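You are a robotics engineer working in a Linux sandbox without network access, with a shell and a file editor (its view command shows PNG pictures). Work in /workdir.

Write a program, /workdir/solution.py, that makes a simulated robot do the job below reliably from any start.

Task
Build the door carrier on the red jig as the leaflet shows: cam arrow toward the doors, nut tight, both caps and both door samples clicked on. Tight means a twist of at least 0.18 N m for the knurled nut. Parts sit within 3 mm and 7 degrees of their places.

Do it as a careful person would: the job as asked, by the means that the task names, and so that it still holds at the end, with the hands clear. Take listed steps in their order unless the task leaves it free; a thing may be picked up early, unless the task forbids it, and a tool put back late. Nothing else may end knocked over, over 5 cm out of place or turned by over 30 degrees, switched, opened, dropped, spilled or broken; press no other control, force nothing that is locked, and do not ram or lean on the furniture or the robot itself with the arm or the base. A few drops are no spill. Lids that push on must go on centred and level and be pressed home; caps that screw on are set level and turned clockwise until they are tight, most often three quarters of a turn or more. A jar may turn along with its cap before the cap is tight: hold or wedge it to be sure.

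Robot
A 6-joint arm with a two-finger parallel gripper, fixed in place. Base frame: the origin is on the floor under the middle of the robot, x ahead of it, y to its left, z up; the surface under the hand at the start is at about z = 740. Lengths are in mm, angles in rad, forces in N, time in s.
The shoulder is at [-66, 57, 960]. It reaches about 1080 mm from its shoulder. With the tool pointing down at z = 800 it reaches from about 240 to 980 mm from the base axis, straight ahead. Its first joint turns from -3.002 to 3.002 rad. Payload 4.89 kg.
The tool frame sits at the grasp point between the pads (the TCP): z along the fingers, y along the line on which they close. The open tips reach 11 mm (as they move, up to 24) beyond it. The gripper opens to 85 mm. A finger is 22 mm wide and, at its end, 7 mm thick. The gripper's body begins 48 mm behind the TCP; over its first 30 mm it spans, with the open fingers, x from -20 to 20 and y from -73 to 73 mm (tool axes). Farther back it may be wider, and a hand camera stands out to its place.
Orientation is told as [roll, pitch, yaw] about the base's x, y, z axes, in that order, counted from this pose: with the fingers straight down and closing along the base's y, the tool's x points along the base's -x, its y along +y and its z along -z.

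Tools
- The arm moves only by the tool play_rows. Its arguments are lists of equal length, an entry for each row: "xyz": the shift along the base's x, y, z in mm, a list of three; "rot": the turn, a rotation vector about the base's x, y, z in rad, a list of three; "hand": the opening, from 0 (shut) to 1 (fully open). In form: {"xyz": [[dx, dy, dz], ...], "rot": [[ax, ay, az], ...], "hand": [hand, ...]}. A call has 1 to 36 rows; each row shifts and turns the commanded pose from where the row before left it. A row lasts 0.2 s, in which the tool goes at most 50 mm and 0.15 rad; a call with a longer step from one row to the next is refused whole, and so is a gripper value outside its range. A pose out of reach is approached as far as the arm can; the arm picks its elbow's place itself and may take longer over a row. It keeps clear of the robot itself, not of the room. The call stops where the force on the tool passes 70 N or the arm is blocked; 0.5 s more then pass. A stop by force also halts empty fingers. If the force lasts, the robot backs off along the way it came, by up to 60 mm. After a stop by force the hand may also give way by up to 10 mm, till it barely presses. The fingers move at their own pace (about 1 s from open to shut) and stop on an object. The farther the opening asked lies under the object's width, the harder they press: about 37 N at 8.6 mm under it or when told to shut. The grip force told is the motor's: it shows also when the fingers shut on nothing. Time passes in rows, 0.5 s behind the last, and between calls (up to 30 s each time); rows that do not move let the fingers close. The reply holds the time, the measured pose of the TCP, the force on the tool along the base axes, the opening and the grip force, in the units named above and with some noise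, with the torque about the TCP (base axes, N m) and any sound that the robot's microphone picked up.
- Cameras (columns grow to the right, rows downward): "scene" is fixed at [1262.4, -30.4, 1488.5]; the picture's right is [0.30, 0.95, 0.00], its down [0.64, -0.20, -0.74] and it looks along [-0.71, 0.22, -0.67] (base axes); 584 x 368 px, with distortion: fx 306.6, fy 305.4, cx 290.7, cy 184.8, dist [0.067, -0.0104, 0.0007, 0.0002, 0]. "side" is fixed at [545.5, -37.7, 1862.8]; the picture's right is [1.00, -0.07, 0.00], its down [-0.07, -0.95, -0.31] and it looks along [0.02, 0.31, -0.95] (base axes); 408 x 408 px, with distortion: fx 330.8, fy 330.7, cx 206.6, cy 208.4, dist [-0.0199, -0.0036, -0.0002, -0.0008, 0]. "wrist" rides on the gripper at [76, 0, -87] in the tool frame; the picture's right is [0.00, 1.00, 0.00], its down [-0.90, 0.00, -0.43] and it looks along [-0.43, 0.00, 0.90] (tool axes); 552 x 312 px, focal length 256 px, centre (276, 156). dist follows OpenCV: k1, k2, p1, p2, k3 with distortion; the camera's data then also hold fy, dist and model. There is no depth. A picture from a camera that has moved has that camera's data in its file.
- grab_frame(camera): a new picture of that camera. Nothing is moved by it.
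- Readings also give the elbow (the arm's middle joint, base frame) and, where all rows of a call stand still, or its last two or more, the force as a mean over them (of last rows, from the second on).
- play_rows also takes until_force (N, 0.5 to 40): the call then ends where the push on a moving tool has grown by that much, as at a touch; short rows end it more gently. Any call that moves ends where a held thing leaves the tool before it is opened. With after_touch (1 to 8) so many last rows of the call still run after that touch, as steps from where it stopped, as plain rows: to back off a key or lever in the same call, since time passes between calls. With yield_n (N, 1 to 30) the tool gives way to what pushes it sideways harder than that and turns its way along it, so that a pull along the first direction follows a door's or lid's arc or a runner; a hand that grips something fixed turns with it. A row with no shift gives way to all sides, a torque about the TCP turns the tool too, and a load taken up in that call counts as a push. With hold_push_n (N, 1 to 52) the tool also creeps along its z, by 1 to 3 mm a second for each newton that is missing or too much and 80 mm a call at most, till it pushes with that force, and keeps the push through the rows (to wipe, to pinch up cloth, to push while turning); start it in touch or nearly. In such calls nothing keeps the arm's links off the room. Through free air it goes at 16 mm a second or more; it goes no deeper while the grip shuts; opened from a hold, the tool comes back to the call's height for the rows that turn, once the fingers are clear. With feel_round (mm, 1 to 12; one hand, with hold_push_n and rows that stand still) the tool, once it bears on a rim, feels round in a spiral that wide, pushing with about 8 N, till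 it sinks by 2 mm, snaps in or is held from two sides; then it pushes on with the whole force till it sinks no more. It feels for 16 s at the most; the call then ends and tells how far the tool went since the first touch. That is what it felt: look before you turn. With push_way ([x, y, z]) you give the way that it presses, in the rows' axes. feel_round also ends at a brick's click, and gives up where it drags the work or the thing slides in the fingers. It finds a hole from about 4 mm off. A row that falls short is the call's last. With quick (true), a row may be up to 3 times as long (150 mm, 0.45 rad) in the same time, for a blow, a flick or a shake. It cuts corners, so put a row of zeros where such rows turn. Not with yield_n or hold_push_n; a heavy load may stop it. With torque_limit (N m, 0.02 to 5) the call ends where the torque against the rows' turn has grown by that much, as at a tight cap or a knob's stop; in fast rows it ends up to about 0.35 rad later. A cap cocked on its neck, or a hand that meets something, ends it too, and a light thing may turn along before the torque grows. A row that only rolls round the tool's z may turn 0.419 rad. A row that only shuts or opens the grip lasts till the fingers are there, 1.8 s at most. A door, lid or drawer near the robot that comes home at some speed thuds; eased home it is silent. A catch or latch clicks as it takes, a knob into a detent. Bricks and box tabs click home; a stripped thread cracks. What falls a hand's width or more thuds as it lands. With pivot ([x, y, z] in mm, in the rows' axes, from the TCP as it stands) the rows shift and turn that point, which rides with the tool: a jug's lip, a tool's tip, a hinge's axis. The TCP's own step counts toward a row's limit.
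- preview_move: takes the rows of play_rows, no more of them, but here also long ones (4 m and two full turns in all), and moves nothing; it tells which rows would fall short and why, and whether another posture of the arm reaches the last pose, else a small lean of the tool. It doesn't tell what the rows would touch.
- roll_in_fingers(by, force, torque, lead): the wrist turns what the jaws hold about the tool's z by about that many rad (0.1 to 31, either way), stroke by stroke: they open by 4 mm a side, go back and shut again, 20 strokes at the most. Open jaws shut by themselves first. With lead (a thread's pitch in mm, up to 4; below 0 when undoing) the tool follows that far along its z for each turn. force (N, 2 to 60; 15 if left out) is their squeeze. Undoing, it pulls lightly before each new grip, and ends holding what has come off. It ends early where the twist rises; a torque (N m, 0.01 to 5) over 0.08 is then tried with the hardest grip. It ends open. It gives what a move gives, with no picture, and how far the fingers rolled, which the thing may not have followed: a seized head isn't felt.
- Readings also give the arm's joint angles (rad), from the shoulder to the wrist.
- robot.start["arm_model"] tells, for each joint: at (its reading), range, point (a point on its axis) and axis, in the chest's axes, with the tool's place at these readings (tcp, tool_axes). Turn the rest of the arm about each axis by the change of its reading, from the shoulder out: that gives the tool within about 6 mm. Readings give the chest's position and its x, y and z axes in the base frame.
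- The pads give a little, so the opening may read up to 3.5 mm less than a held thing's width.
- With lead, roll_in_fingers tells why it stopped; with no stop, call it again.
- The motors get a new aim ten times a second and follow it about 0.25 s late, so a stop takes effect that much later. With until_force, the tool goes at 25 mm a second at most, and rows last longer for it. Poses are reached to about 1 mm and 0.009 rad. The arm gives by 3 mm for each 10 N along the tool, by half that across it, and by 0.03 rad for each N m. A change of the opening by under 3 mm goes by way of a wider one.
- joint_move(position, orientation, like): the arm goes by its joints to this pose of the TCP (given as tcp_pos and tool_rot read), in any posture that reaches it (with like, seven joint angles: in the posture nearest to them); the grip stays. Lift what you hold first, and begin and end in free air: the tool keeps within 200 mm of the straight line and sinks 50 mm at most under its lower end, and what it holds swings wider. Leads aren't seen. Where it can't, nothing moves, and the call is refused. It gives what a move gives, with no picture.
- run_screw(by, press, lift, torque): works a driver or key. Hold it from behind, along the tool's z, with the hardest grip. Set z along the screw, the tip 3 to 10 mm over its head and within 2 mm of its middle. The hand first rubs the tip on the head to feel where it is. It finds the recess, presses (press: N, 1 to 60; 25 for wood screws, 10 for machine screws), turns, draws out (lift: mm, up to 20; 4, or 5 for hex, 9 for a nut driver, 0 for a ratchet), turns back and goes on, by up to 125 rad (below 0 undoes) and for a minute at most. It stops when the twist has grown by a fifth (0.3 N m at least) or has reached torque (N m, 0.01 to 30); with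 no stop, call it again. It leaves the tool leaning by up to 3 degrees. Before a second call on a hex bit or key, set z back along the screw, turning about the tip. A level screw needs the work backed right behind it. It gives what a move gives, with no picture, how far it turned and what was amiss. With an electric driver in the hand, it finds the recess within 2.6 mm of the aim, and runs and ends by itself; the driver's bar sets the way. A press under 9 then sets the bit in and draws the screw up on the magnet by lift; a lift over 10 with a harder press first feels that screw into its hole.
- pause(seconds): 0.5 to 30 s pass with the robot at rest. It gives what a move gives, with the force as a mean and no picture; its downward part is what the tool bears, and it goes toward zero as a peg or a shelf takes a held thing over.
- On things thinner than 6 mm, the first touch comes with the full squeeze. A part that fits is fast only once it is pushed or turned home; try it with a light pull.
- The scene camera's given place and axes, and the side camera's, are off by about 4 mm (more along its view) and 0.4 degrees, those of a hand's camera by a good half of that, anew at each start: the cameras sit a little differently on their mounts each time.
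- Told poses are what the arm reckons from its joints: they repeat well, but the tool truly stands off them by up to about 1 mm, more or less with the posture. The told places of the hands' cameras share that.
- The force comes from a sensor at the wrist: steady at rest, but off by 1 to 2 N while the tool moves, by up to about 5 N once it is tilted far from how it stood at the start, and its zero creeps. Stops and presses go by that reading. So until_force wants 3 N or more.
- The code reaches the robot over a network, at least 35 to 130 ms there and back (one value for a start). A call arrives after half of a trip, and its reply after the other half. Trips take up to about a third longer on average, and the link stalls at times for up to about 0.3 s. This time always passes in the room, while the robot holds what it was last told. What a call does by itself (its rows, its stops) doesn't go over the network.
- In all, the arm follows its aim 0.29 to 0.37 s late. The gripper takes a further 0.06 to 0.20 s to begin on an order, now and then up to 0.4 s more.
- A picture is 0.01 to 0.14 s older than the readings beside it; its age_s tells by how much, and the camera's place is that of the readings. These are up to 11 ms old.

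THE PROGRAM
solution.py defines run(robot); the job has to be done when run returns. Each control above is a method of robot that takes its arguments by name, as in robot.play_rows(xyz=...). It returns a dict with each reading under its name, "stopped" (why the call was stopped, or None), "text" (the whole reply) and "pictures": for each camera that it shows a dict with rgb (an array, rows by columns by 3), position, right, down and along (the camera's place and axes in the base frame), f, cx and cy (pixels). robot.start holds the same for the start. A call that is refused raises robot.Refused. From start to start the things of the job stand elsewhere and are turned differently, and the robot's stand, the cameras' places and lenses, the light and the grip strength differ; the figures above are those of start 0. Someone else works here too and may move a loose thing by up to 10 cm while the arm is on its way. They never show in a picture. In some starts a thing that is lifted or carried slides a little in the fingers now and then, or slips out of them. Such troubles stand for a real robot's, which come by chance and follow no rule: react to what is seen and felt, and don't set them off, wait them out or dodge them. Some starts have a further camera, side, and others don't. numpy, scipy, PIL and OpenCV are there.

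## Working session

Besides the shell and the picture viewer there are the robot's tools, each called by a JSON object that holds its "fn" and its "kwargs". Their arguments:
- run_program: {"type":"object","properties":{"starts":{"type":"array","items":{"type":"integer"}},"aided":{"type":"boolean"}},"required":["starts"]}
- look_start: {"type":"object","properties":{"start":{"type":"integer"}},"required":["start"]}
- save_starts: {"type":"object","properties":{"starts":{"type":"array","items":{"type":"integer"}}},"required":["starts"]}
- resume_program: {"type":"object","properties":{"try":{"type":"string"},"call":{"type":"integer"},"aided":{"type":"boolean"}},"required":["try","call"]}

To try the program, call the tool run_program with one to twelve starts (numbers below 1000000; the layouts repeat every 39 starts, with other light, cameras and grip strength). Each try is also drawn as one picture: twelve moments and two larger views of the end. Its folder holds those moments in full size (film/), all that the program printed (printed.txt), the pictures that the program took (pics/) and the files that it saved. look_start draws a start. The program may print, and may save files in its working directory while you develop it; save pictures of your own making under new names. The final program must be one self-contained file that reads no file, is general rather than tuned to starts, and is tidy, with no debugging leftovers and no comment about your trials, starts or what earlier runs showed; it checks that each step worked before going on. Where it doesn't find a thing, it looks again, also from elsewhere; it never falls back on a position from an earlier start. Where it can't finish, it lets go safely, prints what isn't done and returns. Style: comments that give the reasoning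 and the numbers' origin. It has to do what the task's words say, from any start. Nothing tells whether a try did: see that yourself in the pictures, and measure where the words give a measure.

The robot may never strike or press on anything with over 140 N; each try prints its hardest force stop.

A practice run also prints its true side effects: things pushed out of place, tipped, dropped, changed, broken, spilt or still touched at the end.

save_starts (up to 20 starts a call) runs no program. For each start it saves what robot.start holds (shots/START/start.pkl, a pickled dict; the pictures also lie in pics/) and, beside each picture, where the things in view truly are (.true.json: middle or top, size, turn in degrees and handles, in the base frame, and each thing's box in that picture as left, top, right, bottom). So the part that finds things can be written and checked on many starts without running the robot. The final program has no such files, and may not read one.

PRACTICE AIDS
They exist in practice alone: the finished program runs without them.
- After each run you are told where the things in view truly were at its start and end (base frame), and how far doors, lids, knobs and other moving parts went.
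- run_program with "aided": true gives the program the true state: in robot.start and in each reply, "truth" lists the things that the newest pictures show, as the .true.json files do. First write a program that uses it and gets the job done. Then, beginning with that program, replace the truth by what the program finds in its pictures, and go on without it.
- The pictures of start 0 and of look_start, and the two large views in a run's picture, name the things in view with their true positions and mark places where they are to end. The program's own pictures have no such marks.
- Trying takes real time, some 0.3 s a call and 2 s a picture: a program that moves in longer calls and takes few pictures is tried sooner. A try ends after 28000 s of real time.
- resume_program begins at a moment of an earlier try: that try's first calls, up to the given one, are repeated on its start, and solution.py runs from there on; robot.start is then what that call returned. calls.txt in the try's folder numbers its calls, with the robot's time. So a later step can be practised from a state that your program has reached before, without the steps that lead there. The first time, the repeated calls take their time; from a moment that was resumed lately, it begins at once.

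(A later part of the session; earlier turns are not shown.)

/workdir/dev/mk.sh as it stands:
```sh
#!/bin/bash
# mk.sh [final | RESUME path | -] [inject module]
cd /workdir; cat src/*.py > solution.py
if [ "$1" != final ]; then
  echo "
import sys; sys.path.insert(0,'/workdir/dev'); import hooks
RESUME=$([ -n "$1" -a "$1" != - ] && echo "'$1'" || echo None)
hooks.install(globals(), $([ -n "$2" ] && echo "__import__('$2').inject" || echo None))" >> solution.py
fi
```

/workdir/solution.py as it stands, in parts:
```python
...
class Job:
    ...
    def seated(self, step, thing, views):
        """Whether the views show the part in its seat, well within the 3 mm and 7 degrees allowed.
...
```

View /workdir/runs/023_start110/film.png

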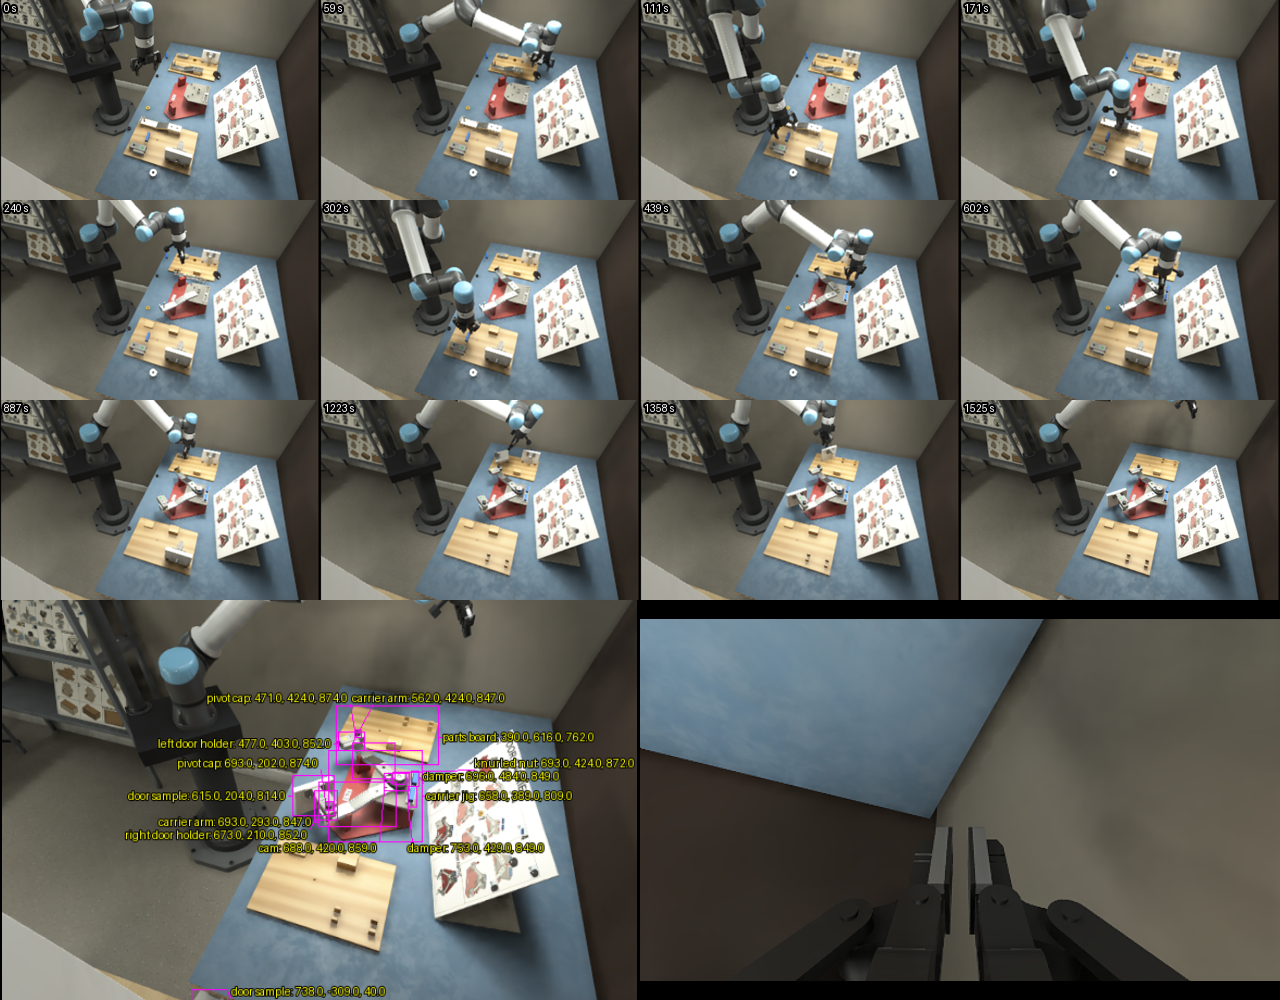

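```bash
cd /workdir; cat src/c_vision.py; cat dev/hooks.py | head -120
```

```text
# ======================================================================================
# Pictures, and fitting a shape's edges to them
# ======================================================================================

# Colours as (log red/green, log blue/green), counted from the table's own blue, which takes
# out the light's and the camera's cast. Shadows leave these alone. Black and white are "grey".
COLOURS = {"table": [(0, 0)], "wood": [(0.33, -0.45)], "red": [(0.58, -0.16), (0.9, -0.2)],
           "blue": [(-0.16, 0.23)], "brass": [(0.38, -0.85)], "grey": [(0.18, -0.16)],
           "robot": [(-0.17, 0.03)]}


def chroma(rgb):
    logs = np.log(cv2.GaussianBlur(rgb.astype(np.float32), (0, 0), 0.7) + 8)
    return logs[..., ::2] - logs[..., 1:2]


class Camera:
    """What all pictures of one camera share: the correction of its told pose, and its cast."""

    def __init__(self):
        self.mount = np.eye(4)
        self.cast = np.array([-0.13, 0.07])  # the table in neutral light

    def learn_cast(self, seen):
        """Take the table's colour from chroma samples, of which most are the table's."""
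        self.cast = np.median(seen, axis=0)
        for _ in range(4):
            off = np.linalg.norm(seen - self.cast, axis=1)
            self.cast = np.median(seen[off < off.min() + 0.07], axis=0)


class View:
    """One picture with the pose of its camera (x right, y down, z along the view)."""

    def __init__(self, picture, camera=None, opening=None):
        self.f, self.centre = picture["f"], np.array([picture["cx"], picture["cy"]])
        rgb = np.ascontiguousarray(picture["rgb"])
        if "dist" in picture:
            lens = np.array([[self.f, 0, picture["cx"]], [0, picture["fy"], picture["cy"]], [0, 0, 1]])
            ideal = np.array([[self.f, 0, picture["cx"]], [0, self.f, picture["cy"]], [0, 0, 1]])
            rgb = cv2.undistort(rgb, lens, np.array(picture["dist"], float), None, ideal)
        self.rgb, self.camera = rgb, camera or Camera()
        axes = Rotation.from_matrix(np.array([picture[k] for k in ("right", "down", "along")]).T)
        self.told = pose(picture["position"], axes.as_matrix())
        self.screens = []  # (shape, pose) of what stands before everything else
        if opening is not None:
            self.screens.append((finger_shape(round(opening)), self.told @ inv(HAND_CAMERA)))

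    def levels(self):
        return self.rgb.astype(np.float32)

    def tones(self):
        """For each of the COLOURS, and for "white" and "dark", how well each pixel matches it (0 to 1)."""
        seen = chroma(self.rgb) - self.camera.cast.astype(np.float32)
        far = np.array([np.min([np.hypot(seen[..., 0] - a, seen[..., 1] - b) for a, b in spots], axis=0)
                        for spots in COLOURS.values()])
        share = np.exp((far.min(0) - far) / 0.025)
        tones = dict(zip(COLOURS, (share / share.sum(0)).astype(np.float16)))
        light = self.rgb.mean(2)
        tones["table"] *= self.rgb.min(2) < 215  # overexposed white has lost its cast
        tones["white"] = tones["grey"] * (light > 1.25 * np.average(light, weights=tones["table"] + 1e-4))
        tones["dark"] = tones["grey"] - tones["white"]
        return tones

    def grain(self):
        """Two maps of the edges: their strength (0 to 1) times cos and sin of twice their normal's angle."""
        smooth = cv2.GaussianBlur(self.levels, (0, 0), 1)
        dy, dx = np.gradient(smooth, axis=(0, 1))
        xx, yy, xy = ((a * b).sum(2) for a, b in ((dx, dx), (dy, dy), (dx, dy)))
        return np.array([xx - yy, 2 * xy]) / (xx + yy + (0.045 * (smooth.mean(2) + 25)) ** 2)

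    @property
    def T(self):
        return self.told @ self.camera.mount

    @property
    def eye(self):
        return self.T[:3, 3]

    def project(self, points):
        q = apply(inv(self.T), points)
        return self.centre + self.f * q[..., :2] / np.maximum(q[..., 2:], 1.0)

    def trace(self, shape, T, index):
        """Where these edge samples of a shape at T show, and their normals in the picture."""
        points = apply(T, shape.points[index])
        pixels = self.project(points)
        tangent = unit(self.project(points + 0.2 * shape.along[index] @ T[:3, :3].T) - pixels)
        return pixels, tangent[:, ::-1] * (1, -1)

    def shift(self, shape, A, B):
        """By how many px the most moved of a shape's visible edges show elsewhere at pose B than at A."""
        index = shape.visible(A, self.eye)
        index = index[self.sees(apply(A, shape.points[index]))]
        pixels, normals = self.trace(shape, A, index)
        moved = self.project(apply(B, shape.points[index])) - pixels
        return np.percentile(np.r_[0, np.abs((moved * normals).sum(1))], 95)

    def rays(self, pixels):
        p = (np.asarray(pixels, float) - self.centre) / self.f
        return np.concatenate([p, np.ones_like(p[..., :1])], -1) @ self.T[:3, :3].T

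    def on_level(self, pixels, z):
        rays = self.rays(pixels)
        return self.eye + rays * (z - self.eye[2]) / np.minimum(rays[..., 2:], -1e-3)

    def inside(self, pixels, margin=2.0):
        size = np.array(self.rgb.shape[1::-1])
        return ((pixels > margin) & (pixels < size - 1 - margin)).all(-1)

    def sees(self, points, others=()):
        """Which points lie in the picture, behind neither the hand nor the other things."""
        seen = self.inside(self.project(points))
        for shape, T in [*self.screens, *others]:
            if seen.any():
                seen[seen] = ~shape.hides(T, self.eye, points[seen])
        return seen

    def colours(self, pixels):
        p = np.asarray(pixels, np.float32)
        grid = p.reshape(-1, p.shape[-2] if p.ndim > 2 else 1, 2)
        out = cv2.remap(self.levels, grid, None, cv2.INTER_LINEAR, borderMode=cv2.BORDER_REPLICATE)
        return out.reshape(*p.shape[:-1], 3)

    def tone_at(self, colour, points):
        x, y = np.rint(self.project(points)).astype(int).T
        rows, columns = self.rgb.shape[:2]
        return self.tones[colour][y.clip(0, rows - 1), x.clip(0, columns - 1)].astype(float)

    def mask(self, solids, T):
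        """The pixels that these solids of a thing at T cover."""
        corners = [apply(T, solid.reshape(-1, 3)) for solid in solids]
        return painted(self.rgb.shape[:2], [self.project(c) for c in corners if ((c - self.eye) @ self.T[:3, 2]).max() > 5])


def painted(size, point_sets):
    """A mask of the convex hulls of some sets of (column, row) points."""
    out = np.zeros(size, np.uint8)
    for points in point_sets:
        hull = cv2.convexHull(np.clip(points, -2e4, 2e4).astype(np.float32))
        cv2.fillConvexPoly(out, np.round(hull * 8).astype(np.int32), 1, shift=3)
    return out


class Edges:
    """A shape's visible edge samples in one view, with the contrast along their normals."""

    STEP = 0.5  # px between the entries of a profile

    def __init__(self, view, shape, T, others, reach):
        index = shape.visible(T, view.eye)
        self.index = index = index[view.sees(apply(T, shape.points[index]), others)]
        self.count = len(index)
        if not self.count:
            return
        self.points = points = apply(T, shape.points[index])
        self.pixels, self.normal = view.trace(shape, T, index)
        tangent = self.normal[:, ::-1] * (-1, 1)
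        # pixels along the normal for each mm that a point moves
        q = apply(inv(view.T), points)
        self.gain = (np.c_[self.normal, -(self.normal * q[:, :2]).sum(1) / q[:, 2]]
                     * view.f / q[:, 2:]) @ view.T[:3, :3].T
        self.offsets = np.arange(-np.ceil(reach), np.ceil(reach) + 0.01, self.STEP)
        s = np.r_[self.offsets[0] - [1, 0.5], self.offsets, self.offsets[-1] + [0.5, 1]]
        line = self.pixels[:, None] + s[:, None] * self.normal[:, None]
        left, mid, right = view.colours([line + k * tangent[:, None] for k in (-1, 0, 1)])
        strip = (left + mid + right) / 3
        across = np.linalg.norm(strip[:, 4:] - strip[:, :-4], axis=2)
        along = np.linalg.norm(ndimage.uniform_filter1d(left - right, 3, axis=1)[:, 2:-2], axis=2)
        self.slope = across
        # Contrast against the local brightness; edges that cross the sample's do not count.
        contrast = np.maximum(across - 0.6 * along, 0) / (strip[:, 2:-2].mean(2) + 25)
        peak = across >= ndimage.maximum_filter1d(across, 5, axis=1)
        peak[:, [0, -1]] = False
        self.strength = peak * contrast ** 2 / (contrast ** 2 + 0.12 ** 2)

    def jacobian(self, origin, axes):
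        """Pixels per mm of shift and per rad of turn about `origin`, along the given axes."""
        return np.c_[self.gain @ axes, np.cross(self.points - origin, self.gain) @ axes]

    def spread(self, width):
        """Profiles in which a peak also counts, for less, up to `width` px beside it."""
        out = self.strength.copy()
        for k in range(1, int(width / self.STEP) + 1):
            fade = 1 - (k * self.STEP / (width + self.STEP)) ** 2
            out[:, k:] = np.maximum(out[:, k:], fade * self.strength[:, :-k])
            out[:, :-k] = np.maximum(out[:, :-k], fade * self.strength[:, k:])
        return out

    def match(self, width):
        """Offset (px) and weight of the best peak near each sample."""
        vote = self.strength / (1 + (self.offsets / width) ** 2) ** 2
        best = np.clip(vote.argmax(1), 1, len(self.offsets) - 2)
        row = np.arange(self.count)
        a, b, c = (self.slope[row, best + k] for k in (-1, 0, 1))
        fine = np.clip(0.5 * (a - c) / np.minimum(a - 2 * b + c, -1e-3), -1, 1)
        return self.offsets[best] + fine * self.STEP, vote[row, best]


class Fit:
    def __init__(self, T, score, count):
        self.T, self.score, self.count = T, score, count


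def nudged(T, delta, origin, axes):
    return pose(origin + axes @ delta[:3], axes @ delta[3:]) @ shifted(T, -origin)


def fit(shape, T, views, sigma, others=(), axes=None, pivot=None, search=True):
    """The pose near T at which the shape's edges lie best on those of the pictures.

    sigma: how far T may be off (three mm, three rad; 0 keeps that freedom fixed), along
    `axes` and about `pivot` (a point of the shape). A coarse vote over many poses comes
    first, so that a neighbouring edge does not catch the fit; least squares follow.
    The score is the share of the visible edges that was found.
    """
    sigma = np.asarray(sigma, float)
    axes = np.eye(3) if axes is None else axes
    pivot = shape.middle if pivot is None else np.asarray(pivot, float)
    dice = np.random.default_rng(0)
    moved = np.zeros(6)

    def edges(reach):
        found = [Edges(v, shape, T, others, reach) for v in views]
        return [e for e in found if e.count]

    doubt = sigma
    while search:
        scale = max(v.f / np.linalg.norm(v.eye - apply(T, pivot)) for v in views)
        reach = 2.5 * scale * np.hypot(doubt[:3].max(), doubt[3:].max() * shape.radius * 0.7)
        if reach < 3:
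            break
        found = edges(min(reach, 40) + 2)
        if not found:
            break
        trials = np.r_[np.zeros((1, 6)), dice.normal(size=(1200, 6))]
        votes = np.zeros(len(trials))
        for e in found:
            some = np.unique(np.linspace(0, e.count - 1, 160).astype(int))
            table = np.pad(e.spread(max(1.0, reach / 6))[some], ((0, 0), (1, 1)))
            shift = e.jacobian(apply(T, pivot), axes)[some] @ (trials * doubt).T
            column = np.clip(np.rint((shift - e.offsets[0]) / e.STEP) + 1, 0, table.shape[1] - 1).astype(int)
            votes += np.take_along_axis(table, column, 1).mean(0) * e.count
        far = (((moved + trials * doubt) / np.maximum(sigma, 1e-9)) ** 2).sum(1)
        best = trials[np.argmax(votes / sum(e.count for e in found) - 0.004 * far)] * doubt
        T, moved, doubt = nudged(T, best, apply(T, pivot), axes), moved + best, doubt / 3
    score = count = 0
    for width in (2.0, 1.5, 1.0, 1.0):
        found = edges(4)
        count = sum(e.count for e in found)
        if count < 8:
            return Fit(T, 0.0, count)
        J = np.concatenate([e.jacobian(apply(T, pivot), axes) for e in found]) * sigma
        offset, weight = np.concatenate([e.match(width) for e in found], axis=1)
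        score = np.concatenate([e.match(1.5)[1] for e in found]).mean()
        # The samples of an edge err alike (bevels, glints), so a view counts for 25 samples of 1 px at most.
        weight /= np.concatenate([np.full(e.count, 1 + e.count / 25) for e in found])
        step = np.linalg.solve((J.T * weight) @ J + np.eye(6),
                               J.T @ (weight * offset) - moved / np.maximum(sigma, 1e-9)) * sigma
        T, moved = nudged(T, step, apply(T, pivot), axes), moved + step
    return Fit(T, score, count)


def calibrate(shape, T, views):
    """Correct the hand camera's mount on a shape seen from several sides.

    Returns the shape's pose. Each view may be off by a little on its own, as the arm's
    reckoning differs with its posture.
    """
    # how far off the mount (3 mm, 0.3 degrees), the level shape and the single views may be
    sigma = np.r_[[2.5] * 3, [0.005] * 3, 8, 8, 0.4, 0.001, 0.001, 0.05, [0.3] * (3 * len(views))]
    moved = np.r_[np.zeros(12), *[(fit(shape, T, [v], [4, 4, 3, 0, 0, 0]).T - T)[:3, 3] for v in views]]
    for width in (3, 3, 2.5, 2, 1.5, 1.2, 1, 1):
        normal, pull = np.eye(len(sigma)), -moved / sigma
        for k, view in enumerate(views):
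            own = slice(12 + 3 * k, 15 + 3 * k)
            edges = Edges(view, shape, shifted(T, moved[own]), (), 2 * width + 2)
            if edges.count:
                offset, weight = edges.match(width)
                J = np.zeros((edges.count, len(sigma)))
                J[:, :6] = -edges.jacobian(view.eye, view.T[:3, :3])
                J[:, 6:12], J[:, own] = edges.jacobian(T[:3, 3], np.eye(3)), edges.gain
                J *= sigma
                normal, pull = normal + (J.T * weight) @ J, pull + J.T @ (weight * offset)
        step = np.linalg.solve(normal, pull) * sigma
        views[0].camera.mount = views[0].camera.mount @ pose(step[:3], step[3:6])
        T, moved = nudged(T, step[6:12], T[:3, 3], np.eye(3)), moved + step
    return T
"""development only: logging, recording and checkpoints, installed into the program's globals"""
import pickle,time,sys,os,traceback,numpy as np,cv2
KIND={'carrier jig':'jig','carrier arm':'arm','pivot bush':'bush','left door holder':'left holder','right door holder':'right holder','pivot cap':'cap','door sample':'door','knurled nut':'nut','damper':'damper','cam':'cam','leaflet':'leaflet'}
class Rec:
    def __init__(s,robot,rec=True):
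        s._r=robot;s.start=robot.start;s.Refused=robot.Refused;s.f=rec and open('rec.pkl','wb');s._log('start',{},robot.start);s.n=0;s.truth=[]
    def _log(s,name,k,r):
        if not s.f: return
        r=dict(r)
        if r.get('pictures'): r['pictures']={c:{**p,'rgb':cv2.imencode('.png',p['rgb'])[1]} for c,p in r['pictures'].items()}
        pickle.dump((name,k,r),s.f);s.f.flush()
    def __getattr__(s,name):
        def f(**k):
            r=getattr(s._r,name)(**k);s.n+=1;s._log(name,k,r)
            if name=='grab_frame': s.truth=r.get('truth') or []
            if r.get('heard') or r.get('stopped') and 'changed by' not in r['stopped']: LOG('   !',name,r.get('heard'),(r.get('stopped') or '')[:110])
            return r
        return f
S=type('S',(),dict(f=None,robot=None,job=None))
def fmt(a):
    if isinstance(a,np.ndarray): return '['+' '.join('%.1f'%x for x in a.flat)+']'
    return '%.2f'%a if isinstance(a,(float,np.floating)) else str(a)
def LOG(*a):
    S.f.write('%d %.0f/%.0f '%(S.robot.n,S.job.hand.reply['time'] if S.job else 0,time.process_time())+' '.join(map(fmt,a))+'\n');S.f.flush()
def install(g,inject=None):
    G=type('G',(),{});G=G();G.__dict__=g
    def dp(A,B): return np.r_[(A-B)[:3,3],np.degrees(G.rotvec(A@G.inv(B)))]
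    def tru(t):
        c=[x for x in S.robot.truth if KIND.get(x['name'])==t.kind]
        if not c: return ''
        x=min(c,key=lambda x:np.linalg.norm(x['centre']-t.middle));return 'truth%s t%s'%(fmt(x['centre']-t.middle),x['tilt'])
    def wrap(owner,name,before=None,after=None):
        f=g[name] if owner is None else getattr(owner,name)
        def w(*a,**k):
            if before: before(*a,**k)
            r=f(*a,**k)
            if after: after(r,*a,**k)
            return r
        g.__setitem__(name,w) if owner is None else setattr(owner,name,w)
    wrap(None,'refit',None,lambda r,W,t,v,s,**k:LOG('  refit',sys._getframe(2).f_code.co_name,t.kind,r.score,r.count,dp(r.T,t.T),tru(G.Thing(t.kind,r.T))))
    wrap(None,'locate',None,lambda r,W,v,t,*a:LOG('  locate',t.kind,len(v),r.score,r.match,'lead',min(r.lead,9.),'level',r.level+r.borne,'tilt',np.degrees(G.tilt_of(r.T)),r.T[:3,3],tru(G.Thing(t.kind,r.T))))
    wrap(None,'spot',None,lambda r,W,v,kind,*a:LOG('  spot',kind,len(v),*[T[:3,3].round() for T in r]))
    wrap(None,'find_large',None,lambda r,W,v,kind,*a:LOG('  large',kind,len(v),None if r is None else r[:3,3],'' if r is None else np.degrees(G.yaw_of(r))))
    wrap(G.Job,'take_hold',lambda j,p:LOG('PICK',p.thing.kind,'cost',p.cost,'lean',np.degrees([G.lean_of(p.pick.T),G.lean_of(p.place.T)]),'w',p.grasp.width,p.grasp.G[:3,3],'open',p.pick.opening,'to',sys._getframe(3).f_code.co_name,p.place.T[:3,3]),lambda r,j,p:LOG('  held',j.hand.opening,dp(j.hand.grip,G.inv(p.grasp.G))))
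    wrap(G.Job,'lay_down',lambda j,v=None:LOG('LAY',j.hand.held.kind))
    wrap(G.Job,'push_home',None,lambda r,j,st,v:LOG('INSERTED',st.name,r,'short',j.short(st,v),'off',st.seat()[:3,:3].T@(j.hand.T-j.aim_for(st,v))[:3,3],j.hand.heard,'F',j.hand.force))
    wrap(G.Job,'seated',None,lambda r,j,st,t,v:LOG('SEATED',st.name,r,len(v),dp(t.T,st.seat()),tru(t)))
    wrap(G.Job,'take_stock',lambda j:LOG('STOCK'))
    wrap(G.Planner,'push',None,lambda r,p,s:r and LOG('PUSH',r[0],np.degrees(G.lean_of(r[1]))))
    wrap(G.Hand,'touch',None,lambda r,h,s,f=6:LOG('  touch',sys._getframe(2).f_code.co_name,np.array(s,float),r,h.force) if r else None)
    g['print']=lambda *a:(LOG('>>',*a),None if a[0].endswith(': on') else print(*a))
    g['TROUBLES']=(G.Trouble,)
    G.Thing.__getstate__=lambda t:{k:v for k,v in t.__dict__.items() if k not in('shape','_skin','_skin_pose')}
    def setst(t,d): t.__dict__.update(d);t._skin_pose=None;t.shape=G.SHAPES[t.kind]
    G.Thing.__setstate__=setst
    class Pk(pickle.Pickler):
        def persistent_id(s,o):
            if o is S.robot: return 'robot'
            if isinstance(o,type) and g.get(o.__name__) is o and o.__module__==g.get('__name__'): return o.__name__
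            if isinstance(o,G.View): return 'None'
    class Un(pickle.Unpickler):
        def persistent_load(s,i): return S.robot if i=='robot' else None if i=='None' else g[i]
    def save(j,name,*work):
        os.makedirs('ck',exist_ok=True);r=j.hand.reply;j.hand.reply={k:v for k,v in r.items() if k!='pictures'}
        with open('ck/%d.pkl'%S.robot.n,'wb') as f:
            import io,zlib;b=io.BytesIO();Pk(b).dump(j);f.write(zlib.compress(b.getvalue(),1))
        LOG('=====',name)
    wrap(G.Job,'attempt',save)
    def restore(path):
        import io,zlib
        j=Un(io.BytesIO(zlib.decompress(open(path,'rb').read()))).load();j.scout.views=[];return j
    g['restore']=restore
    init=G.Job.__init__
    def newinit(j,robot):
        if g.get('RESUME'):
            j.__dict__.update(restore(g['RESUME']).__dict__)
            G.Scout.survey=lambda s:None
            steps=j.steps;g['leaflet_steps']=lambda jig:steps
        else: init(j,robot)
        S.job=j
    G.Job.__init__=newinit
    run=g['run']
    def traced(robot,rec=True):
        S.f=open('log.txt','w') if rec else sys.stdout;S.robot=Rec(robot,rec)
        if inject: inject(G,S,LOG)
        try: run(S.robot)
        except Exception:
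            if rec: LOG(traceback.format_exc())
            raise
        if rec: print('cpu %.0f'%time.process_time())
    g['run']=traced
```

```bash
cd /workdir; cat > src/0_head.py <<'E'
"""Builds the door carrier on the red jig, in the leaflet's order.

The hand camera finds the things: colour tells where to look, and a model of each thing is then
fitted to the edges in the pictures. The jig, seen from four sides, also corrects the camera's mount.
For each of the 14 parts the robot
  1. chooses a grip that suits both the way the part lies and its seat (a part that lies badly
     is first stood up on a free spot, and a neighbour that hinders is moved aside),
  2. carries it low and round the other things to its seat, and measures the two in one picture,
  3. slides it home by feel (caps and doors until they click, the nut until its twist is reached),
  4. looks from two sides whether it is seated.
After any trouble it lifts the hand, finds what has moved or fallen, and starts that step anew.

Lengths are in mm, angles in rad and forces in N, in the robot's base frame unless said otherwise.
"""
E
dev/mk.sh final; python3 -m pyflakes solution.py 2>&1 | head; awk 'length>125{print FILENAME": "FNR": "length}' src/*.py; python3 - <<'E'
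import re,ast
s=open('/workdir/solution.py').read();t=ast.parse(s)
names=set()
for n in ast.walk(t):
    if isinstance(n,(ast.FunctionDef,ast.ClassDef)): names.add(n.name)
    if isinstance(n,ast.Attribute) and isinstance(n.ctx,ast.Store): names.add(n.attr)
    if isinstance(n,ast.Name) and isinstance(n.ctx,ast.Store): names.add(n.id)
    if isinstance(n,ast.arg): names.add(n.arg)
loads={n.id for n in ast.walk(t) if isinstance(n,ast.Name) and isinstance(n.ctx,ast.Load)}|{n.attr for n in ast.walk(t) if isinstance(n,ast.Attribute) and isinstance(n.ctx,ast.Load)}
print(sorted(names-loads))
for f in ast.walk(t):
    if isinstance(f,ast.FunctionDef):
        st={n.id for n in ast.walk(f) if isinstance(n,ast.Name) and isinstance(n.ctx,ast.Store)}|{a.arg for a in f.args.args}
        ld={n.id for n in ast.walk(f) if isinstance(n,ast.Name) and isinstance(n.ctx,ast.Load)}
        if st-ld-{'_'}: print(f.name,st-ld-{'_'})
E
cat dev/lib.py | head -8
```

```text
python3.13: No module named pyflakes
src/d_motion.py: 342: 128
src/d_motion.py: 346: 133
src/e_find.py: 26: 128
src/e_find.py: 74: 126
src/e_find.py: 121: 133
src/e_find.py: 228: 127
src/e_find.py: 256: 132
src/e_find.py: 275: 127
src/f_scout.py: 87: 126
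src/f_scout.py: 88: 134
src/f_scout.py: 147: 128
src/g_grasp.py: 132: 131
src/g_grasp.py: 162: 130
src/g_grasp.py: 228: 141
src/g_grasp.py: 256: 134
src/g_grasp.py: 327: 133
src/g_grasp.py: 355: 129
src/g_grasp.py: 358: 142
src/h_steps.py: 45: 126
src/i_job.py: 232: 128
src/i_job.py: 264: 136
['_', '__init__']
stance {'self'}
tipping {'self'}
import glob,os,sys,types
def source():
    return ''.join(open(f).read() for f in sorted(glob.glob('/workdir/src/*.py')))
exec(compile(source(),'/workdir/dev/_all.py','exec'),globals())
open('/workdir/dev/_all.py','w').write(source())
np.set_printoptions(precision=2,suppress=True,linewidth=160)
def up(im,k): return cv2.resize(im,None,fx=k,fy=k,interpolation=cv2.INTER_CUBIC)
def gam(im,g=0.75): return (255*(im/255.)**g).astype(np.uint8)
```

```bash
cd /workdir; awk 'length>120{print FILENAME": "FNR": "$0}' src/*.py | cut -c5- | sed 's/  */ /g'
```

```text
b_shapes.py: 143: if heights[0] < heights[1:].min() + 0.06 and max(like) < np.cos(rad(15)) and (up[2] > -0.9 or kind not in TWO_FACED):
c_vision.py: 138: return painted(self.rgb.shape[:2], [self.project(c) for c in corners if ((c - self.eye) @ self.T[:3, 2]).max() > 5])
d_motion.py: 342: bows = itertools.product((40, 80, 125, 175, 230), (0.5, 0.3, 0.7)) if self.held else [(60, 0.5), (130, 0.5), (220, 0.5)]
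d_motion.py: 346: way = [shifted(T, across * bow * np.sin(np.interp(k, (0, peak, 1), (0, np.pi / 2, np.pi)))) for T, k in zip(straight, t)]
e_find.py: 26: solids = [s for s in shape.solids if apply(T, s)[..., 2].max() > level + 3 or height == SLAB and shape.radius < 150]
e_find.py: 74: x, y = np.clip(np.rint((view.on_level(pixels, centre[2]) - centre)[:, :2] / cell) + cells, 0, 2 * cells).astype(int).T
e_find.py: 105: _, best, _, (x, y) = cv2.minMaxLoc(votes / voters * (np.maximum(0.25 + 1.5 * lines / voters, 0) if fine else 1))
e_find.py: 121: return [shape.lying(flat(0, 0, 0, yaw) @ rest, x, y, level) for rest in rests(kind)[:1 if coarse and shape.radius < 40 else None]
e_find.py: 196: options = [(sum(evidence.search(kind, [T @ turn @ seat], 6)[0][0] for kind, seat in board_load(side)), side, k, turn)
e_find.py: 205: for thing in world.things if thing not in but and tilt_of(thing.T) < 0.03 for z, outline in thing.shape.ledges]
e_find.py: 228: level = min([z for z in support_levels(world, ledges, x, y, shape.radius) if z > shape.lowest(T) - 15] + [shape.lowest(T)])
e_find.py: 256: result.rating = max(result.count * (result.score - 0.3), 1) * result.match * (1 if level else 0.85 if result.borne else 0.6)
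e_find.py: 264: lying = [f for rest in rests(kind) for f in distinct(kind, [f for f in found if f[1][2, :3] @ rest[2, :3] > 0.99], 3, 6)]
e_find.py: 275: for T in [thing.T] + [f.T for f in fits[:2]] + [T for match, T in distinct(kind, leaning, 6, 4, rad(22)) if match > least]:
e_find.py: 306: if (seen.score > 0.55 if shape.lowest(seen.T) > world.table + SLAB + 1 else match + 0.5 * seen.score > 0.33)]
f_scout.py: 39: world.things += [Thing(f"{SIDES[side]} board", T)] + [Thing(kind, T @ seat) for kind, seat in board_load(side)]
f_scout.py: 87: points = np.r_[centre[:2], world.table + 18] + np.stack([*np.meshgrid(steps, steps), np.zeros((len(steps),) * 2)], -1)
f_scout.py: 88: useful = (world.top[world.cells(points)] > 0) & (np.linalg.norm((points - world.kinematics.foot)[..., :2], axis=2) < FARTHEST)
f_scout.py: 134: near = [t for t in self.world.all("jig", *BOARDS) if np.linalg.norm((t.middle - place)[:2]) < t.shape.radius + 80]
f_scout.py: 147: view = self.hand.look_at(thing.middle, distance * max(1, thing.shape.radius / 65), rad(tilt), heading, thing, views)
f_scout.py: 177: if sum(k == kind and np.linalg.norm(place - thing.middle) < 20 for k, place in self.refuted) > count // 6:
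g_grasp.py: 24: "damper": [(Y, 14.0, [(0, 0, 13), (0, 0, 9), (12, 0, 13), (-12, 0, 13), (0, 0, 15.4)], 0), (Z, 18.0, [(0, 0, 9)], 0),
g_grasp.py: 45: for y, up in ((0, 0), (10, 0), (16.5, 6)) for side in SIDES]) # tips and shoulders
g_grasp.py: 53: return not any(((points[:, 0] < max(-low[0], high[0]) + 1) & (points[:, 1] > low[1]) & (points[:, 1] < high[1] + 1)
g_grasp.py: 54: & (points[:, 2] < high[2] + 1)).any() for low, high in hand_boxes(self.width + 12, self.width + 1.6))
g_grasp.py: 132: if (self.kinematics.reaches(shifted(T, far * back), 2) and self.kinematics.reaches(shifted(T, far * back + 25 * Z))
g_grasp.py: 146: step, most_turns, most_tries, margins = (7.5, 1600, 12, (6.5, 3.5, 2.5)) if thorough else (15, 260, 4, (6.5, 3.5))
g_grasp.py: 162: ends = [(T, A) for T, A in ends if lean_of(A) < MOST_LEAN and self.kinematics.reaches(A, -8 - thing.shape.radius / 2)]
g_grasp.py: 207: reached = lean < rad(47) and any(self.kinematics.reaches(S @ G, -8) for S in spins(thing.kind, step.seat(), 45))
g_grasp.py: 223: room = world.CELL * sum(cv2.distanceTransform((np.abs(heights - level) < 0.5).astype(np.uint8), cv2.DIST_L2, 5)
g_grasp.py: 228: rating = (np.minimum(room[cells], plenty) + 0.6 * np.minimum(world.top[cells], plenty) + 0.3 * np.minimum(world.room[cells], 170)
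g_grasp.py: 251: stable = any(rest[2, :3] @ end > 0.98 or kind in ROUND and abs(np.arcsin(rest[2, 2]) - np.arcsin(end[2])) < 0.14
g_grasp.py: 256: options.append((6 * max(left - 0.2, 0) + 2.5 * max(1, sinks / 6) * fall @ fall + (2 + 2 * axis[0]) * lean ** 2, tool))
g_grasp.py: 277: fallen = pose(turn=turn_between(held[:3, :3] @ comes_to_rest(thing.kind, tuple(held[2, :3].round(3))), Z)) @ held
g_grasp.py: 283: if lacking < 4 and (not best or cost < best.cost) and all(self.has_room(shape, at, spot) for at in (T, end)):
g_grasp.py: 313: if (self.kinematics.reaches(shifted(hand.T, shift), -2) and all(free(shift + up * Z) for up in range(15, 130, 8))
g_grasp.py: 327: near = [t for t in self.world.loose() if t is not thing and gap_between(thing.shape, thing.T, t) < 2.5 * t.shape.radius + 30]
g_grasp.py: 355: cost += max(0, *[7 - gap_between(shape, at, t) for at in (S, start) for t in self.world.all("leaflet", *BOARDS)])
g_grasp.py: 358: if all(self.kinematics.reaches(shifted(spun @ G, by), 4) for by in (0 * Z, (start - S)[:3, 3] + 30 * Z))), np.pi)
h_steps.py: 45: return [*arms.values(), *dampers.values(), cam, nut, *bushes.values(), *holders.values(), *caps.values(), *doors.values()]
i_job.py: 160: and (centre[2] < -0.5 and np.hypot(*gripped[:2]) < 2 - centre[2] / 2 or slid.score > 1.8 * still.score)):
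i_job.py: 232: hand.play([hand.aim] * 2, hold_push_n=8 if step.kind == "door" else 10, feel_round=reach, push_way=way.tolist())
i_job.py: 264: plan = alike(thing.kind, thing.T, shifted(step.seat(), -short * step.way()), 3, rad(7)) and self.planner.direct(thing, step)
```

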